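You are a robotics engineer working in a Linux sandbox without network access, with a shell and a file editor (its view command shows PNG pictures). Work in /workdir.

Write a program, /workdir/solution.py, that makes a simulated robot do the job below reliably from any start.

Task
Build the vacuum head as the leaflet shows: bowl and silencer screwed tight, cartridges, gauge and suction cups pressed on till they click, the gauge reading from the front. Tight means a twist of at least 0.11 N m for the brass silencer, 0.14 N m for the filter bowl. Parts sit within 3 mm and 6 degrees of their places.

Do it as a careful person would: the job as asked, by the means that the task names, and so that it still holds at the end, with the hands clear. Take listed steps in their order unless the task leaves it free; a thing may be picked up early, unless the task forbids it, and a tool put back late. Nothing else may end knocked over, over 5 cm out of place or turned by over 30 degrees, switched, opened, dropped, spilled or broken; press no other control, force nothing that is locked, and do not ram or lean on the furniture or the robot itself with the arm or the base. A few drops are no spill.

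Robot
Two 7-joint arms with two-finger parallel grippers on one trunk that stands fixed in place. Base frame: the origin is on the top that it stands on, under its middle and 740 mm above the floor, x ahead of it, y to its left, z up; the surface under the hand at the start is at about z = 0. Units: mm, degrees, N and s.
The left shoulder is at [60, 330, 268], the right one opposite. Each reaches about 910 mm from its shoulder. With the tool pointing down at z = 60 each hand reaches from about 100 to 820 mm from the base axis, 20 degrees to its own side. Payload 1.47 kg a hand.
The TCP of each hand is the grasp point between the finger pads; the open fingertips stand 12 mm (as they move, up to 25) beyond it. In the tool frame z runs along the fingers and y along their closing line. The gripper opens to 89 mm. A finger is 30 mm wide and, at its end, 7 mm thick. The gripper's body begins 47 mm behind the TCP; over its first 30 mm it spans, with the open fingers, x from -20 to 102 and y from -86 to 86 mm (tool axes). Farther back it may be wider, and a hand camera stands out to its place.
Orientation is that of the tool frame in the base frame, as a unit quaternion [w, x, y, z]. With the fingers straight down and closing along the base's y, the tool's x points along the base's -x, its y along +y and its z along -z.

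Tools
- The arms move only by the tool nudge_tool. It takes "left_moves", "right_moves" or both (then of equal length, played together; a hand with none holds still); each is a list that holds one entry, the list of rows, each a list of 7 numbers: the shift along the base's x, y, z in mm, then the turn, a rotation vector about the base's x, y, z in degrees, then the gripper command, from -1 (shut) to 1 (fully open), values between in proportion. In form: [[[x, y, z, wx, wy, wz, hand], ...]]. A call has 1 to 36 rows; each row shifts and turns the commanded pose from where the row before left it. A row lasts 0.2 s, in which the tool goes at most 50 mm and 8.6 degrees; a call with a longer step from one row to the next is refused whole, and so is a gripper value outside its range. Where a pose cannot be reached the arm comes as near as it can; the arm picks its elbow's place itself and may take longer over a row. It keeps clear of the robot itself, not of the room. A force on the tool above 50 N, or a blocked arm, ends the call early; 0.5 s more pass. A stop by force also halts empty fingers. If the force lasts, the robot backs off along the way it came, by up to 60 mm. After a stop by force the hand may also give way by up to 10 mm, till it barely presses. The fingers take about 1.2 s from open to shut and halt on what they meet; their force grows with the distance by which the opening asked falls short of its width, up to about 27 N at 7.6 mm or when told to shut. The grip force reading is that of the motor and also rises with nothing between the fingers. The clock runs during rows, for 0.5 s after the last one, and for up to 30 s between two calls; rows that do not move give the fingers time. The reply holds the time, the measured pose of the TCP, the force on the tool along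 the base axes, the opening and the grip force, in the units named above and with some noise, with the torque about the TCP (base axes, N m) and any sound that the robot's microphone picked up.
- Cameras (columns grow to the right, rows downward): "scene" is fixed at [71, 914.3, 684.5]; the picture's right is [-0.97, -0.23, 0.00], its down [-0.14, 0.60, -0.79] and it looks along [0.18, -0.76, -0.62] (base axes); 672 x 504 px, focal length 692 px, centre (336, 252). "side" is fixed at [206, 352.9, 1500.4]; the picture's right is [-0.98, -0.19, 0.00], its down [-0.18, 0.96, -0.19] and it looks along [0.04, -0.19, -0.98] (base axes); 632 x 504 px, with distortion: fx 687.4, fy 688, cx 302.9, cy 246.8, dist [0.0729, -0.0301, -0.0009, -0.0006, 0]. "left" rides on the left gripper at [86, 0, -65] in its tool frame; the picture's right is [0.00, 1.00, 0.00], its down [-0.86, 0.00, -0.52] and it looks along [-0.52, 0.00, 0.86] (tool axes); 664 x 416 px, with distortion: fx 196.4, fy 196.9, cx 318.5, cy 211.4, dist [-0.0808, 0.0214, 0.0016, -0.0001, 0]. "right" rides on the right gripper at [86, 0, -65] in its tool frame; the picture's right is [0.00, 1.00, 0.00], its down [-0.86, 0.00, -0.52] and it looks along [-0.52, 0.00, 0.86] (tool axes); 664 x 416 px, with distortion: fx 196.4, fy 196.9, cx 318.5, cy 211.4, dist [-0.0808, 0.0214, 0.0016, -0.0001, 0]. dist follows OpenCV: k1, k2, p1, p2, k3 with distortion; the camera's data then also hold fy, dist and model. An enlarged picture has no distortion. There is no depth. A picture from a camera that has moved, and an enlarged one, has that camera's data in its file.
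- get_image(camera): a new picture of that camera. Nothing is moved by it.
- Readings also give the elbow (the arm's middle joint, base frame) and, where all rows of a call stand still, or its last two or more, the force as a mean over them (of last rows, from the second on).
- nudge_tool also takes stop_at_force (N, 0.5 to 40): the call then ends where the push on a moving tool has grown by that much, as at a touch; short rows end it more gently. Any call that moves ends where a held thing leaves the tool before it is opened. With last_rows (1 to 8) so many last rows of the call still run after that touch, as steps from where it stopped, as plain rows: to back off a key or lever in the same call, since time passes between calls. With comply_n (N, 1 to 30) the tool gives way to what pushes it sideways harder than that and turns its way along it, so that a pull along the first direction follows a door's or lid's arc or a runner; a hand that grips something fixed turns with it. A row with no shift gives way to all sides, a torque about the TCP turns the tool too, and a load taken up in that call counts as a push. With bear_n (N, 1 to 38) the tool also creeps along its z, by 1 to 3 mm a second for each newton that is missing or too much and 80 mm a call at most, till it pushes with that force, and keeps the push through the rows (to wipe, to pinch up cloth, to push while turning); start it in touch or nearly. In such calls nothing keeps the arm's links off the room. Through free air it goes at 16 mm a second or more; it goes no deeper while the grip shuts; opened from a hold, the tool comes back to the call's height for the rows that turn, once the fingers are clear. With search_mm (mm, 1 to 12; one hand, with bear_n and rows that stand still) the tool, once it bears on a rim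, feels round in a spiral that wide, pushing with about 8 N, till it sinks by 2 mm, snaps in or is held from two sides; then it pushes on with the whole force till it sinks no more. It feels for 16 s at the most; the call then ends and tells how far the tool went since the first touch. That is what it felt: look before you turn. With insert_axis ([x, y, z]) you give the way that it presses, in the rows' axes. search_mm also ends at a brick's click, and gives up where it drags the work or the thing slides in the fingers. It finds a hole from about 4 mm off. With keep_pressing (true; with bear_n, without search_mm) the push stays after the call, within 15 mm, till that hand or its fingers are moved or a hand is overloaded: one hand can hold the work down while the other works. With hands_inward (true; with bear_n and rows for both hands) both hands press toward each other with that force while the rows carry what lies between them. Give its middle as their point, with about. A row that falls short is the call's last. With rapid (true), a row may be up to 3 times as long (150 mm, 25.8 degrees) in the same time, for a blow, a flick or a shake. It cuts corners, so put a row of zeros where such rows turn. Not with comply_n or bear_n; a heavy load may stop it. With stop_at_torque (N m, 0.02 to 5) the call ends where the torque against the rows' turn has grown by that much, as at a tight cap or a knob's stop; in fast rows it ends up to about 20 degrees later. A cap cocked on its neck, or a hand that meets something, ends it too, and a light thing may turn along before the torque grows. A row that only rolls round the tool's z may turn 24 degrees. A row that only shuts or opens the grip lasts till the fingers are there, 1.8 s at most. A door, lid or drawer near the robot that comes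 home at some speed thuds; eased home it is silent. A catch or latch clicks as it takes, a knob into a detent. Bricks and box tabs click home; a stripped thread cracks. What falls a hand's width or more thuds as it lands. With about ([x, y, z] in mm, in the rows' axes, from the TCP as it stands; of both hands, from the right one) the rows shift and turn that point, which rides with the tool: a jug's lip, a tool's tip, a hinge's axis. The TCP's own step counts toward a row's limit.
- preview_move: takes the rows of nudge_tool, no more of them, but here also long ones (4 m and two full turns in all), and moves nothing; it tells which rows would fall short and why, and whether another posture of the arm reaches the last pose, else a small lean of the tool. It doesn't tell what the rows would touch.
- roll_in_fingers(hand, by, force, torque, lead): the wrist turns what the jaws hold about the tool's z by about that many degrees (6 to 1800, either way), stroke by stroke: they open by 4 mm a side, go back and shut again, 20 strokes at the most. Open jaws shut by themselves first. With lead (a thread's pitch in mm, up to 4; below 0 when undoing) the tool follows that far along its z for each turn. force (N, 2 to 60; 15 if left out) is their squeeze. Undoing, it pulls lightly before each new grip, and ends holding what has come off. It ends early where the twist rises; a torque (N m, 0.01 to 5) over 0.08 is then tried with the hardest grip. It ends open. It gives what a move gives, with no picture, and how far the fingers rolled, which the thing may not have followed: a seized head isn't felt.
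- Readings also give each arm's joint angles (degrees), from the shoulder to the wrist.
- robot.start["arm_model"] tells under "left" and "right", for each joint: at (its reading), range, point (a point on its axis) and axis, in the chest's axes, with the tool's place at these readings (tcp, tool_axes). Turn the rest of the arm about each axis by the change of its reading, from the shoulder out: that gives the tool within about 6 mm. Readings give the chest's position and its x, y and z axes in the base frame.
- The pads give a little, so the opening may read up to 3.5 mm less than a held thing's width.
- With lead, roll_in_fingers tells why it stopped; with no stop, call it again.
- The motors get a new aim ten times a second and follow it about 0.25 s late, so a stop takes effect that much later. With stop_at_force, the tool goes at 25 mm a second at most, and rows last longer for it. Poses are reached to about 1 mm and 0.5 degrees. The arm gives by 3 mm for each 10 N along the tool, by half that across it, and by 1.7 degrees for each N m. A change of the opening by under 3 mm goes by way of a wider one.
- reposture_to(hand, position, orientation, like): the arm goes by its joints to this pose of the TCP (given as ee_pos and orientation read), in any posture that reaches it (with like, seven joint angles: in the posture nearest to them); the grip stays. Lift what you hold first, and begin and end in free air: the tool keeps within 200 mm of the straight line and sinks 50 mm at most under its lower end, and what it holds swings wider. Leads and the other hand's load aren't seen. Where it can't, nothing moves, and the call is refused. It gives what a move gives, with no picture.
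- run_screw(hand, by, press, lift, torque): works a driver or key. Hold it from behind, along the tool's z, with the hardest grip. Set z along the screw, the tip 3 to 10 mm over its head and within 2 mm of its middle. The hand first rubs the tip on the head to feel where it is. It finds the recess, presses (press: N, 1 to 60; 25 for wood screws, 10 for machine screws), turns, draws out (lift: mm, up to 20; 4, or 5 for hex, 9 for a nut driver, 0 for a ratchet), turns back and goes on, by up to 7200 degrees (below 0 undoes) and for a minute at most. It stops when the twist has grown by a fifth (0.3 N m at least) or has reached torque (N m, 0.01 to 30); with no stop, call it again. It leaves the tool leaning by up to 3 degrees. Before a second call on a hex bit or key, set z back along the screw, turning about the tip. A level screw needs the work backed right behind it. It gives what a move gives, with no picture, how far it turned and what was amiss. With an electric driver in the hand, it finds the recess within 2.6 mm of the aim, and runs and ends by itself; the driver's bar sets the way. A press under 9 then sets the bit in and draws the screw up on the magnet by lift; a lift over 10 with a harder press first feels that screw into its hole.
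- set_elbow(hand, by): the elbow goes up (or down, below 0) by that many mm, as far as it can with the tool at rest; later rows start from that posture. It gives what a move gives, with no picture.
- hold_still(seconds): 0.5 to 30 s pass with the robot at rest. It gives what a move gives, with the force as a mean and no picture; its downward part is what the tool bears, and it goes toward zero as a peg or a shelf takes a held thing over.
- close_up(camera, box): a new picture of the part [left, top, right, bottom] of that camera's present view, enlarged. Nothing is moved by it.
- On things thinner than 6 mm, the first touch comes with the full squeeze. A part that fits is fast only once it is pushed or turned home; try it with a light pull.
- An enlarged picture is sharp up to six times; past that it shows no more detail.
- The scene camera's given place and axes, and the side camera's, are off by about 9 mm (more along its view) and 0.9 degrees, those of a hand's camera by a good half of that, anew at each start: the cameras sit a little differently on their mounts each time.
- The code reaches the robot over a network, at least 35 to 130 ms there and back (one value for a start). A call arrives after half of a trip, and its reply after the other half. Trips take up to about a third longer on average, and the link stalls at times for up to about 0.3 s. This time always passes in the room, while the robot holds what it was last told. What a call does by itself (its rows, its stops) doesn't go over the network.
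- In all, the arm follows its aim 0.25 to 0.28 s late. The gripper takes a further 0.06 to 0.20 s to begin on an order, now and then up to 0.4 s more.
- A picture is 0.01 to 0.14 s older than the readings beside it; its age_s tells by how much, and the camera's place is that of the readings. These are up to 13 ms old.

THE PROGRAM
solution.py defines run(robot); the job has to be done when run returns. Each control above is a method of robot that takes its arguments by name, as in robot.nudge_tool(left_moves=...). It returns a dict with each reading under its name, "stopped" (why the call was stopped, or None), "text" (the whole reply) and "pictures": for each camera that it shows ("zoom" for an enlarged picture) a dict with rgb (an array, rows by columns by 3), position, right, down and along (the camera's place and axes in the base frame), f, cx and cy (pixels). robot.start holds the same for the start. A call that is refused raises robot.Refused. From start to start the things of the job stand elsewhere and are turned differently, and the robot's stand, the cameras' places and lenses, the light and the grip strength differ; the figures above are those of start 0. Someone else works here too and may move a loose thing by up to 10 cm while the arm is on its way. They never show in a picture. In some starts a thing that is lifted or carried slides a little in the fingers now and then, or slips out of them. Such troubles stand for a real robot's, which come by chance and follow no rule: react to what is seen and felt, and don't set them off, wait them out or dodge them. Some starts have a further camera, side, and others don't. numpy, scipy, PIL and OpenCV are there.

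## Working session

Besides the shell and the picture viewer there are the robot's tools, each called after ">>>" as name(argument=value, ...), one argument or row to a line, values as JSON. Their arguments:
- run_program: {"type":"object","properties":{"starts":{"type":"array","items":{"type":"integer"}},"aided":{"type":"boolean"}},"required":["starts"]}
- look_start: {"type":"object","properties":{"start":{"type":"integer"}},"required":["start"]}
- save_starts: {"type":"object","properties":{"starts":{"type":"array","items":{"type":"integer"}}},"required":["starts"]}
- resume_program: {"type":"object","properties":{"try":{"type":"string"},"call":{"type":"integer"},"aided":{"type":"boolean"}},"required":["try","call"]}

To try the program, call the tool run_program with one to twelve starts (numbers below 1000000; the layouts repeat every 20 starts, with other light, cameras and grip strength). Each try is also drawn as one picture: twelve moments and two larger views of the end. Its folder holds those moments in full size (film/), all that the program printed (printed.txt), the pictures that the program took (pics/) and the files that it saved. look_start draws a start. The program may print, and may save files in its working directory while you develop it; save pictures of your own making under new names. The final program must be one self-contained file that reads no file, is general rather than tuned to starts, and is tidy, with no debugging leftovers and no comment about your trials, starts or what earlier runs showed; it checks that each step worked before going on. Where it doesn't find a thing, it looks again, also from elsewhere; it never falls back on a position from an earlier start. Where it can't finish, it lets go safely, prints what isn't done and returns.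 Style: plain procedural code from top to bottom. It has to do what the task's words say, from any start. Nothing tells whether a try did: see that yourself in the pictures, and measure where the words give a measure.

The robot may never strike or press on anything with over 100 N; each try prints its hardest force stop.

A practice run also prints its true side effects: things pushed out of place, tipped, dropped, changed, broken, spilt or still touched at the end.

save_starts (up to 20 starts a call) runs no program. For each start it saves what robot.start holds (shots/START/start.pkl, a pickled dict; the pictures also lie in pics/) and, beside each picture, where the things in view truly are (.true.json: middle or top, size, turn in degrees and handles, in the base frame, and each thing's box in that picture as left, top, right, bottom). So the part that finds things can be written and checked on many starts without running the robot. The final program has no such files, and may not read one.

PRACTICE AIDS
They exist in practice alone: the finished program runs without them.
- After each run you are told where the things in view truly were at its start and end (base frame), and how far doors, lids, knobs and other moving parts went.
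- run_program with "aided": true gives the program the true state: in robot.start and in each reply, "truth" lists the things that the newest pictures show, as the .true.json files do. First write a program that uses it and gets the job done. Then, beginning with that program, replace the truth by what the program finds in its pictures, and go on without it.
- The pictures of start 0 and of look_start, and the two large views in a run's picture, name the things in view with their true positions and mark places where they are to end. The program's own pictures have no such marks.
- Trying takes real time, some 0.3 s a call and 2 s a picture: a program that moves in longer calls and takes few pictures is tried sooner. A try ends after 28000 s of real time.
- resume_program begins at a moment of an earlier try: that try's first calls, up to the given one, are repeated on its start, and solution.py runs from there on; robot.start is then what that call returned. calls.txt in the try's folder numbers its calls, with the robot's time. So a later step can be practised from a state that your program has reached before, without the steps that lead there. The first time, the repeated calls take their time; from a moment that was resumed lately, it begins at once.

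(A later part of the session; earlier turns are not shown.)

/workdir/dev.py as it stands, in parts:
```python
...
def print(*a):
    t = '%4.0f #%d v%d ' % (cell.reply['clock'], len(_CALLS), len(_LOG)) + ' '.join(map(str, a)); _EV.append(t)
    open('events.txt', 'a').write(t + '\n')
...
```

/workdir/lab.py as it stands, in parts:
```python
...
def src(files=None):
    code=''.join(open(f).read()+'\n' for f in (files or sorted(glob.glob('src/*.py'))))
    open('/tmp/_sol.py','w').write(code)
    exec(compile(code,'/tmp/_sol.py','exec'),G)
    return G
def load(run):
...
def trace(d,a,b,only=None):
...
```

```bash
cd /workdir && cat src/60_planning.py src/70_handling.py
```

```text
# ---------------------------------------------------------------- choosing a grip

SLACK = 14.0  # how much wider than a part the fingers come down where there is room


def grip_on(kind, tilt, pitch, aside=0.0, depth=8.0, slack=SLACK, skew=0.0, cost=0.0):
    """A grip at this pitch on a part that rests at this tilt; held is the part's pose in the tool frame."""
    pose = at_rest(kind, np.zeros(3), skew, tilt)
    width, hold = kind.width, apply(pose, UP * kind.hold)
    if skew % 180:
        body = apply(pose, kind.rims[0])
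        width, hold = np.ptp(body[:, 1]), (body.min(0) + body.max(0)) / 2
    corner = -12.0 * np.clip(pitch / 45.0, -1, 1)
    tool = tool_frame([0, 0, 0], 0.0, pitch)
    lift = (15.0 - abs(corner)) * abs(np.sin(np.radians(pitch))) - min(depth, hold[2] - 2.0)
    tool[:3, 3] = hold + [aside, 0.0, lift] - apply(tool, [corner, 0.0, finger_reach(width)])
    return SimpleNamespace(held=np.linalg.inv(tool) @ pose, width=width, opening=width + slack, skew=skew,
                           cost=cost + (SLACK - slack) / 2)


def grips_between(kind, from_tilt, to_tilt):
    """The grips for a move from one way of resting to another, the plainest first."""
    slacks, lying = (SLACK, SLACK / 2), from_tilt if from_tilt % 180 else to_tilt
    if kind is BAR:
        grips = [grip_on(kind, 0.0, pitch, aside, slack=slack, cost=(aside / 14.0) ** 2)
                 for pitch in (0, 15, -15, 30, -30) for aside in (0, 20, -20, 38, -38) for slack in slacks]
    elif lying % 180 == 0:
        grips = [grip_on(kind, lying, pitch, aside, slack=slack, cost=abs(aside) / 3.0)
                 for pitch in (0, 15, -15, 30, -30) for aside in (0, 9, -9) for slack in slacks]
    elif from_tilt != to_tilt:
        half = abs(from_tilt - to_tilt) / 2
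        grips = [grip_on(kind, side * lying, sign * (half + more), -side * back, 14.0, slack, cost=back / 3.0)
                 for side in (1, -1) for sign in (1, -1) for more in (0, 5, -5) for back in (0, 7, 13) for slack in slacks]
    else:
        grips = [grip_on(kind, lying, pitch, aside, depth, slack, skew,
                         7.0 - depth / 2 + abs(aside) / 3.0 + 3.0 * (skew % 180 > 0) + 2.0 * (skew % 90 > 0))
                 for skew in range(0, 360, 30) for pitch in (0, 20, -20) for aside in (0, 9, -9)
                 for depth in (14.0, 4.0) for slack in slacks]
    return sorted(grips, key=lambda grip: grip.cost)


def crowding(tool, points, prisms, least_room=2.5):
    """A cost for how near the hand comes to things; infinite if it would touch."""
    points = apply(tool, points)
    room = distances(prisms, points)
    if room.min() < least_room or points[:, 2].min() < 1.0:
        return np.inf
    near = np.maximum(14.0 - room, 0.0) ** 2
    return near.max() / 20.0 + near.sum() / 500.0


def camera_at(hand, tool):
    return (tool @ cell.camera_in_tool[hand])[:3, 3]


def strain(hand, tool):
    """A cost for how near the arm comes to the ends of its range and to the other arm; infinite beyond them."""
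    def beyond(excess, scale):
        return (max(excess, 0.0) / scale) ** 2

    arm, longest = posture(hand, tool), posture(hand, at_height(tool, max(tool[2, 3] + 50.0, 190.0))).span
    if (arm.span < 115.0 or longest > 645.0 or abs(arm.last_joint) > 170.0 or arm.bend < 10.0
            or distances(furniture()[:2], arm.wrist) < 55.0):
        return np.inf
    camera_apart, wrist_apart = np.linalg.norm(([camera_at(hand, tool), arm.wrist] - cell.shoulder[OTHER[hand]])[:, :2], axis=1)
    return (beyond(220.0 - arm.span, 30.0) + beyond(longest - 580.0, 30.0) + beyond(abs(arm.last_joint) - 100.0, 25.0)
            + beyond(35.0 - arm.bend, 8.0) + beyond(160.0 - camera_apart, 18.0) + beyond(230.0 - wrist_apart, 25.0)
            + abs(yaw_and_pitch(tool)[1]) / 12.0)


def bad_record(tool):
    """A cost for each time that something went wrong with the hand about here."""
    return 6.0 * sum(np.linalg.norm(tool[:3, 3] - bad[:3, 3]) < 25.0 and np.linalg.norm(turn_between(tool, bad)) < 25.0
                     for bad in cell.bad_grips)


def stances(kind, pose, grip, prisms, spins=None):
    """The ways to have the hand at a part with this grip: (spin about its axis, tool pose, cost for each hand)."""
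    if spins is None:
        spins = (0, 180) if kind is BAR or abs(pose[2, 2]) < 0.99 else range(0, 360, 15)
    points, middle = hand_points(grip.opening), apply(pose, UP * kind.height / 2)
    prisms = prisms[:1] + [p for p in prisms if distances([p], middle * [1, 1, 0]) < 260.0]
    found = []
    for spin in spins:
        tool = pose @ frame(yaw=spin) @ np.linalg.inv(grip.held)
        cost = crowding(tool, points, prisms) if tool[2, 2] < -0.6 and abs(tool[2, 1]) < 0.1 else np.inf
        if cost < np.inf:
            sight = np.linspace(middle, camera_at(cell.hand, tool), 12)[3:]
            cost += bad_record(tool) + 3.0 * (distances(prisms, sight).min() < 0)
            found.append((spin, tool, {hand: cost + strain(hand, tool) for hand in HANDS}))
    return [stance for stance in found if min(stance[2].values()) < np.inf]


def cheapest(some_stances):
    return min((cost for _, _, costs in some_stances for cost in costs.values()), default=np.inf)


def moves_for(part, goals, to_seat=False):
    """Ways to take the part to one of the goals, each a pose and a cost; on its seat the gauge must face the front."""
    kind, prisms, moves, best = part.kind, obstacles(but=part), [], np.inf
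    aligned = to_seat and kind is GAUGE
    for grip in grips_between(kind, abs(round(tilt_of(part.pose))), abs(round(tilt_of(goals[0][0])))):
        if grip.cost and grip.cost + 3.0 > best:
            break
        picks = stances(kind, part.pose, grip, prisms)
        for goal, goal_cost in goals:
            if grip.cost + cheapest(picks) + goal_cost >= best + (-3.0 if grip.cost else 10.0):
                continue
            places = None if aligned else stances(kind, goal, grip, prisms)
            for spin, grasp, pick_cost in picks:
                for goal_spin, release, place_cost in (
                        stances(kind, goal, grip, prisms, [spin + FRONT_DIAL - part.dial]) if aligned else places):
                    turn = abs(wrap(heading(release[:3, 1]) - heading(grasp[:3, 1]))) / 200.0
                    way = np.linalg.norm(release[:3, 3] - grasp[:3, 3]) / 200.0
                    for hand in HANDS:
                        cost = (grip.cost + goal_cost + turn + way + pick_cost[hand] + place_cost[hand]
                                + 10.0 * max(0.5 - part.score, 0.0) + 0.7 * (hand != cell.hand))
                        if cost < np.inf:
                            best = min(best, cost)
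                            moves.append(SimpleNamespace(hand=hand, part=part, grip=grip, grasp=grasp, release=release,
                                                         goal=goal @ frame(yaw=goal_spin), to_seat=to_seat, cost=cost))
    return moves


def strokes_for(part, prisms):
    """Strokes of the fingertips, each a start, a shift and a cost, that draw a part into the open or push a bar flat."""
    body = apply(part.pose, part.kind.rims[0])
    top = body[body[:, 2] > body[:, 2].max() - 2.5].mean(0)
    body[:, 2] = np.maximum(body[:, 2], body[:, 2].min() + 7.0)
    if part.kind is BAR_ON_EDGE:
        for side in (level(yaw_of(part.pose) + 90.0), level(yaw_of(part.pose) - 90.0)):
            if distances(prisms, body + 30.0 * side).min() > 0.0:
                yield top + 4.0 * UP - 28.0 * side, 48.0 * side, -60.0
    for way in (level(yaw_of(cell.block) + angle) for angle in range(0, 360, 45)):
        rooms = [distances(prisms, body + step * way).min() for step in np.arange(0.0, 160.0, 5.0)]
        for steps in (7, 14, 22, 31):
            if min(rooms[:steps + 1]) > min(rooms[0], 2.0) - 2.0 and on_table(top + 7.0 * steps * way):
                for ahead in (0.0, 8.0):
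                    yield top + ahead * way, 5.0 * steps * way, steps / 3.0 + ahead / 2 - min(rooms[steps], 45.0)


def drags_for(part):
    """Ways to make those strokes with the fingers shut."""
    prisms, points, moves = obstacles(but=part), hand_points(0.0), []
    for start, shift, cost in sorted(strokes_for(part, prisms), key=lambda stroke: stroke[2]):
        if len(moves) > 40:
            break
        for yaw in range(0, 360, 30):
            grasp = tool_frame(start + UP * finger_reach(0.0), yaw)
            release = shifted(grasp, shift)
            near = max(crowding(pose, points, prisms) for pose in [grasp] + line(grasp, release, 30.0)) + bad_record(grasp)
            costs = {hand: cost + near + strain(hand, grasp) + strain(hand, release) for hand in HANDS if near < np.inf}
            moves += [SimpleNamespace(hand=hand, part=part, grip=None, grasp=grasp, release=release, to_seat=False, cost=total)
                      for hand, total in costs.items() if total < np.inf]
    return moves


def over(tool):
    """The pose above a grip from which the part is looked at."""
    return shifted(tool, UP * 70.0)


def first_feasible(moves, entry=0.0):
    """The cheapest move that the robot says it can make; moves like one that it cannot are passed over."""
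    moves = sorted(moves, key=lambda move: move.cost)
    for hand in dict.fromkeys(move.hand for move in moves):
        work_with(hand)
        failed = []
        for move in moves:
            if len(failed) >= 14:
                break
            if move.hand != hand or any(np.allclose(end[:3, :3], bad[:3, :3], atol=0.15) and np.allclose(end, bad, atol=12.0)
                                        for end in (move.grasp, move.release) for bad in failed):
                continue
            way = next(clear_routes(hand, cell.aim[hand], over(move.grasp), move.grip.opening if move.grip else 0.0))
            way += line(over(move.grasp), move.grasp, 25.0)
            if not reachable(hand, way):
                failed.append(move.grasp)
                continue
            if move.grip:
                hover, load = shifted(move.release, UP * (entry + HOVER)), load_of(move.part.kind, move.grip.held, 0.0)
                way += next(clear_routes(hand, move.grasp, hover, move.grip.width, load, move.part))
            if reachable(hand, way + line(way[-1], move.release, 25.0)):
                return move
            failed.append(move.release)
    return None


def free_spots(seat, but=None):
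    """A few roomy places on the table from which an arm can go on to the seat."""
    spots = grid(np.arange(180.0, 600.0, 30.0), cell.block[1, 3] + np.arange(-510.0, 511.0, 30.0), [0.0])
    room = distances(obstacles(but), spots)
    reach = np.array([np.linalg.norm((spots - cell.shoulder[hand])[:, :2], axis=1) for hand in HANDS
                      if np.linalg.norm((seat[:3, 3] - cell.shoulder[hand])[:2]) < 670.0])
    cost = (np.linalg.norm(spots - seat[:3, 3], axis=1) + 5.0 * np.maximum(90.0 - room, 0.0)
            + 1000.0 * ((room < 45.0) | ~((reach > 260.0) & (reach < 590.0)).any(0)))
    chosen = []
    for spot in spots[np.argsort(cost)]:
        if len(chosen) < 4 and all(np.linalg.norm(spot - other) > 130.0 for other in chosen):
            chosen.append(spot)
    return chosen


def resting_places(kind, tilt, spots, prisms):
    """Clear poses at these spots, each with a cost for how hard it will be to take the part up from there."""
    yaws = range(0, 360, 30) if tilt % 180 else range(0, 180, 45) if kind is BAR else [0]
    raising = [grip for grip in grips_between(kind, tilt, 0) if grip.held[2, 2] < 0 and not grip.cost]
    places = []
    for pose in (at_rest(kind, spot, yaw, tilt) for spot in spots for yaw in yaws):
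        tried = any(np.linalg.norm(pose[:3, 3] - old[:3, 3]) < 110.0 and pose[:3, 2] @ old[:3, 2] > 0.6
                    for old in cell.dead_ends)
        if distances(prisms, apply(pose, kind.rims[0])).min() > 10.0:
            hard = min([cheapest(stances(kind, pose, grip, prisms)) for grip in raising] + [20.0])
            places.append((pose, 2.0 * hard + 30.0 * tried))
    return sorted(places, key=lambda place: place[1])[:12]


def move_aside(parts, seat, tilt_after):
    """The best move of one of these parts to a free spot; tilt_after gives its new tilt, or None to leave it."""
    moves = []
    for part in parts:
        tilt = tilt_after(part.kind, abs(round(tilt_of(part.pose))))
        if tilt is not None and part.kind is not BAR_ON_EDGE:
            goals = resting_places(part.kind, tilt, free_spots(seat, part), obstacles(but=part))
            moves += moves_for(part, goals) if goals else []
    return first_feasible(moves)


def shift_aside(parts, seat):
    """A move that stands one of these parts on a free spot; else one that lays it there, or takes it there as it lies."""
    move = move_aside(parts, seat, lambda kind, tilt: 0.0 if tilt < 105 else None)
    if not move:
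        cell.dead_ends += [part.pose for part in parts if abs(part.pose[2, 2]) < 0.9]
    return (move or move_aside(parts, seat, lambda kind, tilt: kind.tilts[1] if tilt == 180 else None)
            or move_aside(parts, seat, lambda kind, tilt: tilt if tilt and kind is not BAR else None))


def move_for(step, parts):
    """Straight to the seat if that can be done; else to a free spot; else room has to be made first."""
    seat = seat_of(step)
    standing = [part for part in parts if part.kind is step.kind and part.pose[2, 2] > 0.99]
    neighbours = [other for other in cell.parts if other not in parts
                  and any(distances([prism_of(other)], middle_of(part) * [1, 1, 0]) < 55.0 for part in parts)]
    return (first_feasible([move for part in standing for move in moves_for(part, [(seat, 0.0)], True)], step.entry)
            or shift_aside(parts, seat) or shift_aside(neighbours, seat)
            or first_feasible([move for part in parts if not in_rack(part) for move in drags_for(part)]))


def next_move(step):
    """A move for one of the step's parts, first of all for one that has fallen on the block."""
    fallen = [part for part in known(step.kind) if floor_at(middle_of(part))]
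    return move_for(step, fallen) or move_for(step, [part for part in known(step.kind) if part not in fallen])


# ---------------------------------------------------------------- picking and placing

HOVER = 8.0  # how far over its first touch a part is held for a last look
FRONT_DIAL = -135.0  # the needle's heading on the block when the gauge reads from the front


def grip_pose(part, tool, held):
    """The tool pose near this one that has the part in this grip."""
    spin = yaw_of(np.linalg.inv(part.pose) @ tool @ held)
    if part.kind is BAR or abs(part.pose[2, 2]) < 0.99:
        spin = 180.0 * round(spin / 180.0)
    return part.pose @ frame(yaw=spin) @ np.linalg.inv(held)


def look_at_part(hand, kind, pose):
    return look(hand, apply(pose, UP * kind.height / 2), 52.0 + kind.core[0] / 2)


def descend(hand, goal, kind):
    """Brings the open fingers down round a part, ready to stop at a touch."""
    if not glide(hand, goal, 4.0, stop_at_force=6.0):
        raise Trouble("the hand touched something on its way to the %s" % kind.name)
    settle(hand, goal)


def rise(hand, by):
    glide(hand, shifted(cell.aim[hand], UP * by), 12.0)


def load_of(kind, held, width):
    """A part in the fingers: its pose in the tool frame, its width there, and a gauge's needle."""
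    return SimpleNamespace(kind=kind, held=held, width=width, dial=0.0)


def close_on(hand, kind, grip, pose):
    """Shuts the fingers on the part at this pose and notes how it sits in them."""
    set_gap(hand, 0.0)
    if not (10.0 if grip.skew % 180 else grip.width - 5.5) < finger_gap(hand) < grip.width + 5.5:
        set_gap(hand, grip.opening)
        raise Trouble("the fingers did not close on the %s" % kind.name)
    held = np.linalg.inv(measured(hand)) @ pose
    held[1, 3] = grip.held[1, 3]
    cell.holding[hand] = load_of(kind, held, finger_gap(hand) if grip.skew % 180 else grip.width)


def look_down_on(move, gap):
    """Goes over the part and looks whether it is still as planned; gives the picture and the part as now seen."""
    travel(move.hand, over(move.grasp), gap)
    middle, axis = middle_of(move.part), move.part.pose[:3, 2]
    view = look(move.hand, middle, 85.0)
    for part in take_stock(view):
        if part.kind is move.part.kind and np.linalg.norm(middle_of(part) - middle) < 8.0 and part.pose[:3, 2] @ axis > 0.96:
            return view, part
    raise Trouble("the %s is not as it was" % move.part.kind.name)


def pick(move):
    """Looks at the part from above, comes down round it, looks again and grips it."""
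    hand, grip, kind = move.hand, move.grip, move.part.kind
    above, part = look_down_on(move, grip.opening)
    grasp = grip_pose(part, move.grasp, grip.held)
    if crowding(grasp, hand_points(grip.opening), obstacles(but=part), 0.5) == np.inf:
        raise Trouble("there is no room for that grip on the %s" % kind.name)
    glide(hand, over(grasp), 10.0)
    descend(hand, grasp, kind)
    near = pinpointed([above, look_at_part(hand, kind, part.pose)], part)
    cell.parts = [other for other in cell.parts if other is not part]
    if near.score < 0.8 * LIKELY:
        raise Trouble("the %s has moved" % kind.name)
    grasp = grip_pose(near, grasp, grip.held)
    settle(hand, grasp)
    close_on(hand, kind, grip, grasp @ grip.held)
    rise(hand, 40.0)


def drag(move):
    """Sets the shut fingertips lightly on the part, or beside it, and draws them along."""
    hand = move.hand
    _, part = look_down_on(move, 0.0)
    cell.parts.remove(part)
    if not glide(hand, shifted(move.grasp, UP * -8.0), 2.0, stop_at_force=2.0):
        rise(hand, -1.2)
    glide(hand, shifted(cell.aim[hand], (move.release - move.grasp)[:3, 3]), 4.0, stop_at_force=14.0)
    rise(hand, 65.0)


def has_part(hand):
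    load = cell.holding[hand]
    return bool(load) and finger_gap(hand) > 0.4 * load.width


def slid_pose(view, load):
    """The held part's pose as the picture shows it; the farther it has slid, the better that has to fit."""
    kind, prisms, pivot = load.kind, fixtures(), apply(load.held, UP * load.kind.hold)

    def slid(x, y, z, angle):
        return view.tool @ frame(pivot + [x, y, z], 0.0, angle) @ frame(-pivot) @ load.held

    def doubt(x, z, angle):
        return 0.012 * abs(x) + 0.003 * abs(z) + 0.006 * abs(angle)

    def fitted_from(start, spread):
        pose = fit_outline([view], kind, lambda values: slid(*(start + values)), spread, prisms, (1.5, 1.0))
        return edge_match(view, kind, pose, prisms) - doubt(*start[[0, 2, 3]]), pose

    unmoved, _ = fitted_from(np.zeros(4), [0.3, 3.0, 0.1, 0.1])
    slides = grid(np.arange(-10.0, 10.1), [-1.0, 0.0, 1.0], np.arange(-10.0, 20.1), [0.0])
    starts = []
    for angle in (0.0, 3.0, -3.0, 7.0, -7.0, 12.0, -12.0, 18.0, -18.0, 25.0, -25.0):
        merits = (edge_matches(view, kind, slid(0, 0, 0, angle), prisms, slides[:, :3] @ view.tool[:3, :3].T, 0.7)
                  - doubt(slides[:, 0], slides[:, 2], angle))
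        starts.append((merits.max(), slides[merits.argmax()] + [0, 0, 0, angle]))
    starts = [start for _, start in starts[:1] + sorted(starts[1:], key=lambda start: start[0])[-3:]]
    score, pose = max((fitted_from(start, [0.5, 1.0, 1.0, 1.0]) for start in starts), key=lambda fit: fit[0])
    if score < max(unmoved + 0.06, 0.3):
        return view.tool @ load.held
    return shifted(pose, -(np.linalg.inv(view.tool) @ pose - load.held)[1, 3] * view.tool[:3, 1])


def check_grip(hand):
    """Makes sure that the part is still in the fingers, and follows it if it has slid."""
    load = cell.holding[hand]
    if not has_part(hand):
        raise Trouble("the %s slipped out" % load.kind.name)
    view = look_at_part(hand, load.kind, measured(hand) @ load.held)
    pose = slid_pose(view, load)
    load.held = np.linalg.inv(view.tool) @ pose
    if load.kind is GAUGE:
        load.dial = dial_heading(view, pose)


def let_go(hand):
    """Opens the fingers a little and draws the hand up."""
    load, cell.holding[hand] = cell.holding[hand], None
    set_gap(hand, max(finger_gap(hand), load.width if load else 0.0) + SLACK - 2.0)
    rise(hand, 65.0)


def set_down(hand, goal):
    """Lowers the held part on to the table at this pose."""
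    load = cell.holding[hand]
    travel(hand, shifted(goal @ np.linalg.inv(load.held), UP * 3 * HOVER))
    if abs(load.held[1, 2]) < 0.2:
        check_grip(hand)
        glide(hand, shifted(goal @ np.linalg.inv(load.held), UP * HOVER), 8.0, stop_at_force=3.0)
    lowest = apply(goal @ np.linalg.inv(load.held), hand_points(load.width))[:, 2].min()
    glide(hand, shifted(goal @ np.linalg.inv(load.held), -UP * min(lowest, 8.0)), 0.8, stop_at_force=3.0)
    let_go(hand)
    take_stock(look(hand, goal[:3, 3] + UP * 15.0, 85.0))


def put_aside(hand):
    """Sets the held part down on a free spot nearby, standing if the grip allows it."""
    load, prisms = cell.holding[hand], obstacles()
    grip = SimpleNamespace(held=load.held, opening=load.width + SLACK)
    for tilt in load.kind.tilts:
        places = [(costs[hand] + cost, goal @ frame(yaw=spin), tool)
                  for goal, cost in resting_places(load.kind, tilt, free_spots(cell.aim[hand]), prisms)
                  for spin, tool, costs in stances(load.kind, goal, grip, prisms) if costs[hand] < np.inf]
        for _, goal, tool in sorted(places, key=lambda place: place[0])[:8]:
            if way_to(hand, tool, None):
                return set_down(hand, goal)
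    raise Trouble("there is no place for the %s" % load.kind.name)
```

```bash
cd /workdir && cat src/80_fitting.py src/90_main.py dev.py chaos.py
```

```text
# ---------------------------------------------------------------- fitting

SEATED = 2.5  # a part counts as home when it is felt or seen within this of its seat


def seat_of(step):
    return cell.block @ frame([*step.port, step.z])


def height_over(hand, step):
    """How far the held part's foot is above its seat."""
    return (measured(hand) @ cell.holding[hand].held)[2, 3] - step.z


def lined_up(hand, step):
    """The tool pose that has the held part on its seat."""
    load = cell.holding[hand]
    spin = FRONT_DIAL - load.dial if step.kind is GAUGE else step.spin
    return seat_of(step) @ frame(yaw=spin) @ np.linalg.inv(load.held)


def bear(hand, force, rows=4, **options):
    follow(hand, [cell.aim[hand]] * rows, bear_n=force, insert_axis=[0.0, 0.0, -1.0], **options)


def clicked():
    return "snap" in cell.heard


def insert(hand, step):
    """Lowers the held part into its seat till it meets its thread, its catch or its stop."""
    def left_to_go():
        return height_over(hand, step) - step.stop if has_part(hand) and not clicked() else 0.0

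    for _ in range(3):
        check_grip(hand)
        hover = shifted(lined_up(hand, step), UP * (step.entry + HOVER))
        glide(hand, hover, 8.0)
        settle(hand, hover)
        for _ in range(2):
            if left_to_go() > 1.5:
                glide(hand, shifted(cell.aim[hand], -UP * (left_to_go() + 3.0)), 1.5, stop_at_force=5.0)
            if left_to_go() > 1.5:
                bear(hand, 10.0, search_mm=5.0)
        if left_to_go() < SEATED:
            return
        glide(hand, at_height(cell.aim[hand], hover[2, 3]), 4.0, stop_at_force=15.0)
    raise Trouble("the %s did not go in" % step.kind.name)


def press_home(hand):
    """Pushes the part, harder each time, till it clicks."""
    for force in (14.0, 19.0, 23.0, 26.0):
        if has_part(hand) and not clicked():
            bear(hand, force, 6)
    return clicked()


def face_front(hand, step):
    """Turns the seated gauge by what it lacks to read from the front."""
    seat = seat_of(step)
    for _ in range(3):
        lack = wrap(FRONT_DIAL - dial_heading(look_at_part(hand, GAUGE, seat), seat))
        if abs(lack) < 1.5 or not has_part(hand):
            return
        turns = [seat @ frame(yaw=angle) @ np.linalg.inv(seat) for angle in np.linspace(0, lack, 2 + int(abs(lack)))]
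        if not follow(hand, [turn @ cell.aim[hand] for turn in turns], stop_at_torque=0.15):
            return


def roll(hand, step, by):
    """Turns the part with the fingers; gives the angle and whether the twist rose to the step's torque."""
    command("roll_in_fingers", hand=hand, by=by, force=27.0, torque=step.torque, lead=np.sign(by) * step.lead)
    cell.aim[hand], cell.gap[hand] = measured(hand), finger_gap(hand)
    return abs(cell.reply["fingers rolled"]), "torque" in str(cell.reply["stopped"])


def screw_home(hand, step):
    """Regrips the part squarely and turns it in till it is tight twice running; backs it out if it binds early."""
    seat, start = seat_of(step), float(np.clip(height_over(hand, step), 0.0, step.stop))
    cell.holding[hand] = None
    set_gap(hand, step.kind.width + 9.0)
    outward = heading(seat[:3, 3] - cell.shoulder[hand])
    yaw = outward + np.clip(wrap(yaw_and_pitch(cell.aim[hand])[0] - outward), -80.0, 80.0)
    square = frame(seat[:3, 3] + UP * start, yaw) @ np.linalg.inv(grip_on(step.kind, 0.0, 0.0).held)
    glide(hand, square, 5.0)
    settle(hand, square)
    turned, was_tight = 0.0, False
    for _ in range(int(start / step.lead) + 5):
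        angle, tight = roll(hand, step, 360.0)
        turned += angle
        if tight and was_tight and angle < 45.0:
            if start - step.lead * turned / 360.0 < SEATED:
                return True
            roll(hand, step, -turned - 180.0)
            break
        was_tight = tight
    return False


def draws_out(hand, step):
    """Pulls lightly at the held part; True if it comes off its seat."""
    return glide(hand, shifted(cell.aim[hand], UP * (step.entry + HOVER - height_over(hand, step))), 1.5, stop_at_force=6.0)


def make_fast(hand, step, loose):
    """Inserts the held part if it is loose, screws or presses it home and lets go; True if it was felt to be home."""
    for _ in range(3):
        if loose:
            insert(hand, step)
        if not has_part(hand):
            felt = clicked()
        elif step.lead:
            felt = screw_home(hand, step)
        elif step.clicks:
            felt = press_home(hand)
        else:
            if height_over(hand, step) > SEATED:
                bear(hand, 15.0, 8)
            felt = height_over(hand, step) < SEATED
        loose = not felt and has_part(hand) and draws_out(hand, step)
        if not loose:
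            if step.kind is GAUGE:
                face_front(hand, step)
            let_go(hand)
            return felt
    raise Trouble("the %s does not hold" % step.kind.name)


def seen_over_seat(hand, step):
    """How far above its seat the camera shows the part; None if it is not on the seat."""
    kind, seat, prisms = step.kind, seat_of(step) @ frame(yaw=step.spin), fixtures()
    yaw = yaw_and_pitch(cell.aim[hand])[0]
    travel(hand, viewpoint(hand, seat[:3, 3] + 20.0 * level(yaw), max(step.z + kind.height + 70.0, 165.0), yaw))
    view = look_at_part(hand, kind, shifted(seat, UP * 5.0))
    rough = max(np.arange(-2.0, step.entry + 3.0), key=lambda z: likeness(view, kind, shifted(seat, UP * z), prisms))
    pose = fit_outline([view], kind, lambda v: shifted(seat, v + UP * rough), [0.1, 0.1, 50.0], prisms, (1.5, 1.0))
    return pose[2, 3] - seat[2, 3] if likeness(view, kind, pose, prisms) > 0.7 * LIKELY else None


def take_again(hand, step, move, height):
    """Grips the part where it stands on its seat."""
    grasp = shifted(move.release, UP * height)
    travel(hand, over(grasp), move.grip.opening)
    descend(hand, grasp, step.kind)
    close_on(hand, step.kind, move.grip, grasp @ move.grip.held)


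def bring_to_seat(move, step):
    step.spin = yaw_of(np.linalg.inv(seat_of(step)) @ move.goal)
    step.felt, cell.heard = 0, ""
    cell.holding[move.hand].dial = FRONT_DIAL - step.spin
    travel(move.hand, shifted(move.release, UP * (step.entry + HOVER)))


def fit(move, step):
    """Works on the part at its seat till both the feel and the picture say that it is fast; False if it is not there."""
    hand, loose = move.hand, True
    for _ in range(4):
        if has_part(hand):
            step.felt += make_fast(hand, step, loose)
        height = seen_over_seat(hand, step)
        if step.felt > 1 or height is not None and height < SEATED and (step.felt or not (step.lead or step.clicks)):
            cell.fitted.append(Part(kind=step.kind, pose=seat_of(step) @ frame(yaw=step.spin)))
            return True
        if height is None and not step.felt:
            return False
        take_again(hand, step, move, max(height or 0.0, 0.0))
        loose = draws_out(hand, step)
        if loose:
            step.felt, cell.heard = 0, ""
    raise Trouble("the %s is not fast on its seat" % step.kind.name)


# ---------------------------------------------------------------- the job

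def leaflet_steps():
    """The parts in the leaflet's order: the seat, and how far over it a part first touches and first stops."""
    def step(kind, port, z, entry, stop=0.0, clicks=False, lead=0.0, torque=0.0):
        return SimpleNamespace(kind=kind, port=port, z=z, entry=entry, stop=stop, clicks=clicks, lead=lead,
                               torque=torque, spin=0.0, felt=0)

    return ([step(ELEMENT, FILTER_PORT, 50.0, 23.0),
             step(SILENCER, SILENCER_PORT, 40.0, 10.0, 5.0, lead=1.5, torque=0.16),
             step(BOWL, FILTER_PORT, 50.0, 36.0, 6.0, lead=2.0, torque=0.19)]
            + [step(CARTRIDGE, port, 29.0, 21.0, 7.0, clicks=True) for port in GREEN_PORTS]
            + [step(GAUGE, GAUGE_PORT, 32.0, 18.0, 7.0, clicks=True)]
            + [step(SLEEVE, post, 50.0, 70.0) for post in POSTS[::-1]]
            + [step(BAR, (0.0, y), 90.0, 30.0) for y in (135.0, -135.0)]
            + [step(CUP, post, 102.0, 18.0, 6.0, clicks=True) for post in POSTS])


def recover(hand):
    """After something went wrong: gets the hand empty, up and free to move."""
    try:
        if not has_part(hand):
            cell.holding[hand] = None
        rise(hand, max(140.0 - cell.aim[hand][2, 3], 1.0))
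        if hand in cell.tangled:
            untangle(hand)
        if has_part(hand):
            put_aside(hand)
    except Trouble as trouble:
        print("while clearing up:", trouble)
        if has_part(hand):
            glide(hand, at_height(cell.aim[hand], 26.0), 3.0, stop_at_force=3.0)
        let_go(hand)


def make_ready(move):
    """Moves a part to where it can be gripped for its seat, or out of another's way."""
    if move.grip:
        pick(move)
        set_down(move.hand, move.goal)
    else:
        drag(move)


def look_afresh(kind):
    """When no move is found: frees both arms, forgets the loose parts and looks for them again."""
    near = middle_of(known(kind)[0]) if known(kind) else None
    for hand in HANDS:
        park(hand)
        untangle(hand)
    cell.parts, cell.empty_spots = [], []
    search(KINDS, near)


def carry_out(step):
    """Fits one part, looking again and retrying as needed."""
    move, at_seat, last_seen, doubted, stuck = None, False, None, None, 0
    cell.empty_spots, cell.dead_ends = [], []
    for _ in range(30):
        try:
            if at_seat and fit(move, step):
                return True
            at_seat, move = False, None
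            if last_seen is not None or not known(step.kind):
                search([step.kind], last_seen)
            move = next_move(step)
            if move is None:
                stuck += 1
                if stuck > 2:
                    return False
                look_afresh(step.kind)
            elif doubted is not None and np.linalg.norm(middle_of(move.part) - doubted) < 25.0:
                doubted, last_seen = None, middle_of(move.part)
                examine(move.part.kind, last_seen)
            elif move.to_seat:
                pick(move)
                bring_to_seat(move, step)
                at_seat, last_seen = True, seat_of(step)[:3, 3]
            else:
                make_ready(move)
                last_seen = move.release[:3, 3]
        except Trouble as trouble:
            print("retrying:", trouble)
            last_seen, step.felt = measured(cell.hand)[:3, 3], 0
            if move:
                at_seat = move.to_seat and np.linalg.norm((last_seen - seat_of(step)[:3, 3])[:2]) < 60.0
                doubted = middle_of(move.part)
                cell.bad_grips.append(move.release if at_seat else move.grasp)
            recover(cell.hand)
    return False


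def run(robot):
    connect(robot)
    steps = leaflet_steps()
    try:
        look_round()
        while steps and carry_out(steps[0]):
            steps.pop(0)
        for hand in sorted(HANDS, key=lambda hand: hand != cell.hand):
            park(hand)
    except Trouble as trouble:
        print("stopped:", trouble)
        recover(cell.hand)
    print("not done: " + ", ".join(step.kind.name for step in steps) if steps else "the vacuum head is built")




# ======== development logger (not part of the final program)
import pickle as _pickle, time as _time, sys as _sys, builtins as _b
_LOG, _CALLS, _EV = [], [], []
def _stack():
    f, names = _sys._getframe(2), []
    while f and f.f_code.co_name not in ('run', '_run'):
        if not f.f_code.co_name.startswith(('_', '<')): names.append(f.f_code.co_name)
        f = f.f_back
    return '<'.join(names[:4])
def _plain(p): return dict(kind=p.kind.name + ' on edge' * (p.kind is BAR_ON_EDGE), **{k: v for k, v in p.__dict__.items() if k != 'kind'})
def print(*a):
    t = '%4.0f #%d v%d ' % (cell.reply['clock'], len(_CALLS), len(_LOG)) + ' '.join(map(str, a)); _EV.append(t)
    open('events.txt', 'a').write(t + '\n')
class _Robot:
    def __init__(s, r): s.r, s.start, s.Refused, s.truth = r, r.start, r.Refused, None
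    def __getattr__(s, name):
        def call(**kw):
            rec = dict(name=name, kw=kw, where=_stack(), nview=len(_LOG)); _CALLS.append(rec)
            r = getattr(s.r, name)(**kw)
            rec['reply'] = {k: v for k, v in r.items() if k not in ('pictures', 'arm_model')}
            if name == 'close_up': s.truth = r.get('truth')
            return r
        return call
_look = look
def look(hand, target, radius):
    v = _look(hand, target, radius)
    d = dict(v.__dict__); d['rgb'] = cv2.imencode('.png', v.rgb)[1]; d['cache'] = {}
    f = _sys._getframe(1)
    if f.f_code.co_name == 'look_at_part': f = f.f_back
    d.update(tag=f.f_code.co_name + '<' + f.f_back.f_code.co_name, truth=cell.robot.truth, clock=cell.reply['clock'], target=target, ncall=len(_CALLS),
             parts=[_plain(p) for p in cell.parts], fitted=[_plain(p) for p in cell.fitted], block=cell.block,
             holding=cell.holding[hand] and _plain(cell.holding[hand]))
    _LOG.append(d)
    return v
_next_move = next_move
def next_move(step):
    t = _time.time(); n = len(_CALLS); m = _next_move(step)
    print('PLAN', step.kind.name, m and '%s%s%s seat=%d cost %.1f at %s tilt %.0f grasp %s release %s' % ('' if m.grip else 'DRAG ', '' if m.part.kind is step.kind else 'OTHER ' + _plain(m.part)['kind'] + ' ', m.hand, m.to_seat, m.cost, middle_of(m.part).round(), tilt_of(m.part.pose), np.round(yaw_and_pitch(m.grasp)), np.round(yaw_and_pitch(m.release))), 'calls', len(_CALLS) - n, '%.1fs' % (_time.time() - t))
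    return m
_fit_rings = fit_rings
def fit_rings(views, block):
    b, a = _fit_rings(views, block); print('CAL', views[0].hand, b[:2, 3].round(2), round(yaw_of(b), 2), cell.mount_error[views[0].hand].round(1), round(a, 2)); return b, a
_slid_pose = slid_pose
def slid_pose(view, load):
    pose = _slid_pose(view, load); d = np.linalg.inv(view.tool @ load.held) @ pose; t = ''
    if cell.robot.truth:
        mid = apply(view.tool @ load.held, UP * load.kind.height / 2)
        T = min(cell.robot.truth, key=lambda t: np.linalg.norm(mid - t['centre']) + 30 * (load.kind.name.split()[-1] not in t['name']))
        e = view.tool[:3, :3].T @ (T['centre'] - mid)
        if np.abs(e).max() > 1.8 or T['tilt'] > 2: t = 'TRUE off %s tilt %s' % (e.round(1), T['tilt'])
    if t or np.abs(d - np.eye(4)).max() > 2.0 or abs(tilt_of(d)) > 2:
        m = view.tool[:3, :3].T @ (apply(pose, UP * load.kind.height / 2) - apply(view.tool @ load.held, UP * load.kind.height / 2))
        print('  SLID', load.kind.name, m.round(1), 'tilt %.1f gap %.1f' % (tilt_of(d), view.gap), t)
    return pose
_make_fast = make_fast
def make_fast(hand, step, loose):
    cell.felt = _make_fast(hand, step, loose); return cell.felt
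_seen_over_seat = seen_over_seat
def seen_over_seat(hand, step):
    h = _seen_over_seat(hand, step); print('  SEAT', step.kind.name, 'felt', step.felt, 'height', h and round(h, 1)); return h
_set_down = set_down
def set_down(hand, goal):
    print('  SETDOWN', hand, goal[:3, 3].round(), round(tilt_of(goal))); _set_down(hand, goal)
_examine = examine
def examine(kind, spot):
    t = _time.time(); old = list(cell.parts); _examine(kind, spot); new = [p for p in cell.parts if p not in old]
    T = [t for t in cell.robot.truth or [] if kind.name.split()[-1] in t['name'] and np.linalg.norm((t['centre'] - spot)[:2]) < 70]
    print('  EXAMINE', kind.name, spot.round(), '->', *['%s tilt %.0f score %.2f' % (middle_of(p).round(), tilt_of(p.pose), p.score) for p in new], '| true', *['%s %s' % (np.round(t['centre']), t['tilt']) for t in T], '%.0fs' % (_time.time() - t))
_untangle = untangle
def untangle(hand):
    print('  UNTANGLE', hand, cell.reply[hand + '_joint angles']); _untangle(hand)
_run = run
def run(robot):
    t0 = _time.time()
    try:
        _run(_Robot(robot))
    except Exception:
        import traceback; print(traceback.format_exc()); raise
    finally:
        keep = {k: v for k, v in cell.__dict__.items() if k in ('block', 'block_for', 'leaflet', 'mount_error', 'shoulder', 'camera_in_tool', 'table_colour')}
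        for k in range(0, len(_LOG), 40): _pickle.dump(_LOG[k:k + 40], open('views%03d.pkl' % k, 'wb'))
        _pickle.dump(dict(calls=_CALLS, cell=keep, start={k: v for k, v in robot.start.items()}), open('log.pkl', 'wb'))
        _b.print('real %.0f sim %.0f retries %d |' % (_time.time() - t0, cell.reply['clock'], sum('retrying' in e for e in _EV)), _EV[-1] if _EV else '')


# ======== practice only: opens the fingers in mid-carry to exercise the recovery
_CHAOS = SimpleNamespace(p=0.5, rng=None, armed=False, n=0)
_bring_to_seat = bring_to_seat
def bring_to_seat(move, step):
    if _CHAOS.rng is None: _CHAOS.rng = np.random.default_rng(int(abs(cell.robot.start['pictures']['left']['position'][0]) * 1000) + 1)
    step.drops = getattr(step, 'drops', 0)
    if step.drops or _CHAOS.rng.random() > _CHAOS.p: return _bring_to_seat(move, step)
    step.drops += 1
    hand = move.hand; load = cell.holding[hand]
    poses = next(clear_routes(hand, cell.aim[hand], shifted(move.release, UP * (step.entry + HOVER)), load.width, load))
    step.spin, step.felt, cell.heard = yaw_of(np.linalg.inv(seat_of(step)) @ move.goal), 0, ''
    k = int(_CHAOS.rng.integers(0, max(len(poses) - 3, 1))); poses = poses[:min(k + 3, 36)]
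    rows = rows_through(cell.aim[hand], poses, 0.0)
    for row in rows[max(len(rows) - 3, 0):]: row[6] = 2 * (load.width + 9) / FULL_GAP - 1
    command('nudge_tool', **{hand + '_moves': [rows]}); cell.aim[hand] = measured(hand)
    set_gap(hand, load.width + 20); rise(hand, 1.0); cell.holding[hand] = None
    print('  CHAOS', step.kind.name, 'let go at', measured(hand)[:3, 3].round())
    raise Trouble('dropped on purpose')
_carry_out = carry_out
def carry_out(step):
    if not _carry_out(step):
        print('FAILED', step.kind.name); _CHAOS.n += 1
        if step.kind in (SLEEVE, BAR) or _CHAOS.n > 2: return False
    if _CHAOS.n: _b.print('(a step was skipped)', end=' ') if step.port == POSTS[-1] and step.kind is CUP else None
    return True
```

```bash
cd /workdir && ls runs | tail -20 && cat ev.sh evf.sh && cat lab.py && ls runs/013* -d
```

```text
011_start19
011_start2
011_start5
011_start6
011_start8
012_start100
012_start101
012_start102
012_start103
012_start104
012_start105
012_start106
012_start107
012_start108
012_start109
012_start111
012_start114
013_start201
013_start203
013_start209
#!/bin/bash
# ev.sh RUN... : the unusual events of runs
for r in "$@"; do echo "== $r"; grep -v "CAL \|SEAT .* felt 1 height -\?[01]\.\|^ *File\|^ *[~^]" runs/$r/events.txt | awk '/PLAN/{if(p&&show)print p; p=$0; show=/seat=0|None/; next} {if(p){print p; p=""}; print}' | sed 's/ calls.*//; s/  */ /g' | cut -c1-150 | awk '{k=$0; sub(/^ ?[0-9]+ #[0-9]+ v[0-9]+ /,"",k); if(++c[k]<=2) print}' | head -${N:-24}; done
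#!/bin/bash
# evf.sh RUN FROMVIEW TOVIEW : all events between two views, repeated ones folded
grep -v "CAL " runs/$1/events.txt | awk -v a=$2 -v b=$3 '{v=substr($3,2)+0; if(v>=a&&v<=b)print}' | sed 's/ calls.*//; s/  */ /g; s/^ *[0-9]* #[0-9]* //; s/\[ /[/g; s/\.\]/]/g; s/\. / /g; s/retrying: //' | cut -c1-140 | awk '{k=$0; sub(/^v[0-9]+ /,"",k); gsub(/cost [0-9.]+/,"",k); if(++c[k]<=1) print}' | head -${N:-16}
"""offline helpers: load src + a log"""
import pickle, glob, json, numpy as np, cv2
from types import SimpleNamespace
G={}
def src(files=None):
    code=''.join(open(f).read()+'\n' for f in (files or sorted(glob.glob('src/*.py'))))
    open('/tmp/_sol.py','w').write(code)
    exec(compile(code,'/tmp/_sol.py','exec'),G)
    return G
def load(run):
    d=pickle.load(open(f'runs/{run}/log.pkl','rb'))
    views=[]
    if 'views' not in d: d['views']=[v for f in sorted(glob.glob(f'runs/{run}/views*.pkl')) for v in pickle.load(open(f,'rb'))]
    for i,v in enumerate(d['views']):
        v=dict(v); v['rgb']=cv2.imdecode(v['rgb'],cv2.IMREAD_COLOR); v['cache']={}; v['index']=i
        views.append(SimpleNamespace(**v))
    class R: start=d['start']
    G['connect'](R)
    for k,x in d['cell'].items(): setattr(G['cell'],k,x)
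    return views,d
def save(name,rgb): cv2.imwrite(name,rgb[...,::-1] if rgb.ndim==3 else rgb)
def mont(name,ims,cols,w):
    ims=[cv2.resize(i,(w,int(round(w*ims[0].shape[0]/ims[0].shape[1]))),interpolation=cv2.INTER_AREA) for i in ims]
    while len(ims)%cols: ims.append(np.zeros_like(ims[0]))
    save(name,np.vstack([np.hstack(ims[i:i+cols]) for i in range(0,len(ims),cols)]))
def label(im,t):
    im=im.copy(); cv2.putText(im,t,(8,int(im.shape[1]/28)),0,im.shape[1]/900,(255,0,0),max(1,im.shape[1]//450)); return im
def load008(r):
    V,d=load(r)
    for k,x in pickle.load(open('cal008.pkl','rb'))[r].items(): setattr(G['cell'],k,x)
    return V,d
np.set_printoptions(precision=2,suppress=True,linewidth=150)
NAMES={'filter element':'ELEMENT','orange buffer sleeve':'SLEEVE','filter bowl':'BOWL','blue suction cup':'CUP','tie bar':'BAR','ejector cartridge':'CARTRIDGE','vacuum gauge':'GAUGE','brass silencer':'SILENCER'}
def overlay(v,parts,k=2,text=True):
    im=cv2.resize(v.rgb,None,fx=k,fy=k,interpolation=cv2.INTER_CUBIC)
    for p in parts:
        _,px,_,_=G['seen_outline'](v,p.kind,p.pose,G['fixtures']())
        for q in px*k+(k-1)/2: cv2.circle(im,tuple(q.round().astype(int)),1,(255,255,0),-1)
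        q=G['project'](v,G['middle_of'](p))*k
        if text: cv2.putText(im,f'{p.kind.name.split()[-1]} {p.score:.2f}',(int(q[0])+20,int(q[1])-20),0,.4*k,(255,0,0),k)
    return im
def versus(p,truth):
    T=[t for t in truth if G[NAMES[t['name']]] is p.kind]
    if not T: return np.array([99.,99,99]),None
    t=min(T,key=lambda t:np.linalg.norm(G['middle_of'](p)-t['centre']))
    return G['middle_of'](p)-t['centre'],t
def kind_of(name): return G['BAR_ON_EDGE'] if name.endswith('edge') else [k for k in G['KINDS'] if k.name==name][0]
def P(d): return G['Part'](**{**d,'kind':kind_of(d['kind'])})
def state(v):
    c=G['cell']; c.block=v.block; c.fitted=[P(p) for p in v.fitted]; c.parts=[P(p) for p in v.parts]
def dots(im,v,kind,pose,col,k=2,prisms=None):
    _,px,_,_=G['seen_outline'](v,kind,pose,G['fixtures']() if prisms is None else prisms)
    for q in px*k+(k-1)/2: cv2.circle(im,tuple(q.round().astype(int)),2,col,-1)
def crop(im,c,w,h):
    x=int(np.clip(c[0]-w/2,0,im.shape[1]-w)); y=int(np.clip(c[1]-h/2,0,im.shape[0]-h)); return im[y:y+h,x:x+w]
def trace(d,a,b,only=None):
    for i,c in enumerate(d['calls'][a:b],a):
        r=c.get('reply')
        if r is None: print(i,c['name'],'REFUSED',c['where']); continue
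        if c['name'] in('close_up','preview_move'): continue
        if only and not any(o in c['where'] for o in only): continue
        h=c['kw'].get('hand') or ('left' if 'left_moves' in c['kw'] else 'right')
        extra=[l for l in r['text'].split('\n') if not l.startswith(('left_','right_','clock','chest')) and 'joints allow' not in l and 'picture' not in l.lower()[:8]]
        opts={k:v for k,v in c['kw'].items() if not k.endswith('moves') and k not in('hand','insert_axis')}
        print(i,'%.0f'%r['clock'],c['where'].replace('follow<','')[:22],*['%s=%s'%(k[:6],np.round(v,2)) for k,v in opts.items()],np.array(r[h+'_ee_pos']),'F',np.array(r[h+'_contact_force']).round(),'gap',r[h+'_finger_gap'],' | '.join(extra)[:200])
runs/013_start201
runs/013_start203
runs/013_start209
```

```bash
cd /workdir && N=30 ./evf.sh 013_start203 165 215; cat > /tmp/a.py <<'E'
import lab, numpy as np
G=lab.src(); V,d=lab.load('013_start203')
a=V[175].ncall; b=V[178].ncall
lab.trace(d,a,b)
E
python3 - < /tmp/a.py | cut -c1-260 | head -40
```

```text
v165 CHAOS suction cup let go at [455 -180 217]
v165 dropped on purpose
v166 PLAN suction cup right seat=1 cost 3.1 at [446 -340 21] tilt 0 grasp [1 0] release [-0 0]
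v170 SEAT suction cup felt 1 height 1.7
v170 PLAN suction cup right seat=1 cost 3.8 at [375 -348 21] tilt 0 grasp [11 0] release [15 0]
v172 CHAOS suction cup let go at [332 124 216]
v173 SEAT suction cup felt 0 height None
v174 PLAN suction cup right seat=0 cost 20.0 at [282 67 21] tilt 180 grasp [-177 -42] release [30 51]
v176 SETDOWN right [312 290 18] 87
v176 the right arm fell short
v176 UNTANGLE right [106.4, 37.6, -41.0, 104.5, -58.3, 15.7, 102.7]
v176 SETDOWN right [432 -521 18] 87
v177 SLID suction cup [0 0 0] tilt 0.0 gap 39.4 TRUE off [1.1 0.2 0.3] tilt 87
v184 EXAMINE suction cup [321 298 25] -> | true 15s
v186 PLAN suction cup right seat=0 cost 12.0 at [454 -514 19] tilt 87 grasp [29 -38] release [15 48]
v188 SETDOWN right [480 299 0] 0
v189 SLID suction cup [2.2 -0 1.3] tilt -3.0 gap 39.5 TRUE off [2.4 0.1 -0.2] tilt 2
v190 PLAN suction cup left seat=1 cost 2.3 at [478 299 21] tilt 0 grasp [45 0] release [45 0]
v194 SEAT suction cup felt 1 height 0.2
v194 PLAN suction cup left seat=0 cost 17.3 at [294 -317 21] tilt 180 grasp [49 -42] release [-30 51]
v196 SETDOWN left [312 -289 18] 87
v197 SLID suction cup [0.4 -0 1.9] tilt 2.9 gap 38.9 TRUE off [-0.7 0.4 1.3] tilt 87
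v198 PLAN suction cup right seat=0 cost 11.9 at [329 -303 19] tilt 87 grasp [-31 -38] release [60 48]
v200 SETDOWN right [480 -270 0] 0
v201 SLID suction cup [1.5 0 1.4] tilt -3.0 gap 39.2 
v202 PLAN suction cup right seat=1 cost 1.3 at [478 -270 21] tilt 0 grasp [-1 0] release [-0 0]
v204 CHAOS suction cup let go at [478 -271 178]
v205 PLAN suction cup right seat=1 cost 1.2 at [485 -272 21] tilt 0 grasp [30 0] release [30 0]
v208 EXAMINE suction cup [485 -272 21] -> [485 -271 22] tilt 0 score 0.70 | true [485 -271 21] 0 12s
v208 PLAN suction cup right seat=1 cost 1.2 at [485 -271 22] tilt 0 grasp [75 0] release [75 0]
957 1818 command<settle<pick [269.8  66.8  33. ] F [0. 0. 0.] gap 55.3 
958 1819 command<set_gap<close_ [269.7  66.7  33.1] F [0. 0. 0.] gap 39.4 
959 1821 command<glide<rise [268.7  65.9  73.1] F [ 0.  0. -1.] gap 39.4 
961 1829 command<travel<set_dow [320.6 298.4  74.4] F [ 0.  1. -0.] gap 39.4 
962 1830 command<glide<rise [319.4 297.  139.5] F [ 1. -1.  0.] gap 39.4 
963 1833 command<glide<untangle [320.3 297.6 351. ] F [ 1. -1. -0.] gap 39.4 
964 1837 command<untangle<untan positi=[ 295.37 -665.75  350.  ] orient=[ 0.    0.89 -0.46  0.  ] like=[-55. -10.   0. 110.   0.  85.   0.] [ 295.2 -666.   349.7] F [-0.  0. -0.] gap 39.4 
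967 1844 command<travel<set_dow [ 439.3 -517.9   54.9] F [ 0. -1. -0.] gap 39.4 
969 1845 command<glide<set_down stop_a=3.0 [ 439.7 -517.2   39.5] F [ 0. -0.  0.] gap 39.4 
970 1849 command<glide<set_down stop_a=3.0 [ 440.1 -516.3   31.9] F [-2.  0.  0.] gap 39.4 stopped in row 12 (right hand): the force on the tool changed by as much as was asked; the commanded pose now lies on the row's line, as far along as the tool got
971 1850 command<set_gap<let_go [ 440.1 -516.3   31.8] F [-1. -0.  0.] gap 53.3 
972 1852 command<glide<rise [ 439.4 -516.7   95.9] F [-1. -0. -1.] gap 53.3 
975 1856 command<travel<park [ 295.5 -665.2  215.4] F [-0.  0. -0.] gap 53.3 
977 1860 command<travel<overvie [318.4 297.7 341.4] F [ 0.  1. -0.] gap 88.8 
```

```bash
cd /workdir && cat > /tmp/a.py <<'E'
import lab, numpy as np
G=lab.src(); V,d=lab.load('013_start203')
for i in (959,960,961):
    c=d['calls'][i]
    print(i,c['name'],c['where'])
    if i>=960:
        rows=np.array(c['kw']['right_moves'][0]); print(len(rows), rows[:,:3].sum(0), np.array(d['calls'][959]['reply']['right_ee_pos'])+rows[:,:3].sum(0))
        print(c['reply']['text'][:1500])
E
python3 - < /tmp/a.py | cut -c1-360 | head -60
```

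```text
959 nudge_tool command<follow<glide<rise
960 preview_move reachable<way_to<travel<set_down
19 [ 49.91 230.79 -17.01] [318.61 296.69  56.09]
every row is in reach
961 nudge_tool command<follow<travel<set_down
36 [ 49.91 230.79   2.01] [318.61 296.69  75.11]
clock: 1828.6
left_ee_pos: [294.2, 664.2, 215.9]
left_orientation: [-0.003, 0.887, 0.462, 0.004]
left_contact_force: [0.4, 0.8, -0.4]
left_wrist_torque: [0.04, 0.0, 0.03]
left_finger_gap: 88.8
left_gripper_force: 0.1
left_joint angles: [3.6, -19.9, -54.0, 130.6, -18.3, 62.1, 14.9]
left_elbow: [-9.3, 378.2, 552.4]
right_ee_pos: [320.6, 298.4, 74.4]
right_orientation: [-0.112, 0.869, 0.233, 0.422]
right_contact_force: [0.3, 0.6, -0.1]
right_wrist_torque: [-0.02, 0.0, 0.01]
right_finger_gap: 39.4
right_gripper_force: 27.5
right_joint angles: [107.6, 48.2, -44.2, 102.1, -61.3, 9.9, 112.9]
right_elbow: [20.3, -84.6, 432.8]
right joints allow a turn about the tool's z of: [100.0, -290.0]
chest position: [0.2, 0.1, 267.9]
chest axes: [[1.0, 0.0, 0.0], [0.0, 1.0, 0.0], [0.0, 0.0, 1.0]]
```

```bash
cd /workdir && cat ed.py && awk 'length>120{print FILENAME":"FNR": "length}' src/*.py && python3 -m pyflakes --version 2>&1 | head -1
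```

```text
def sub(p,a,b,new):
    s=open(p).read(); i=s.index(a); j=s.index(b,i) if b else len(s)
    open(p,'w').write(s[:i]+new+s[j:])
def rep(p,a,b):
    s=open(p).read(); assert a in s,(p,a); open(p,'w').write(s.replace(a,b))
src/40_room.py:132: 121
src/45_finding.py:54: 124
src/45_finding.py:66: 122
src/45_finding.py:155: 127
src/45_finding.py:232: 123
src/45_finding.py:237: 121
src/60_planning.py:33: 123
src/60_planning.py:65: 128
src/60_planning.py:126: 121
src/60_planning.py:151: 123
src/60_planning.py:153: 127
src/60_planning.py:172: 125
src/60_planning.py:230: 122
src/70_handling.py:52: 125
src/80_fitting.py:103: 124
src/80_fitting.py:157: 121
python3.13: No module named pyflakes
```

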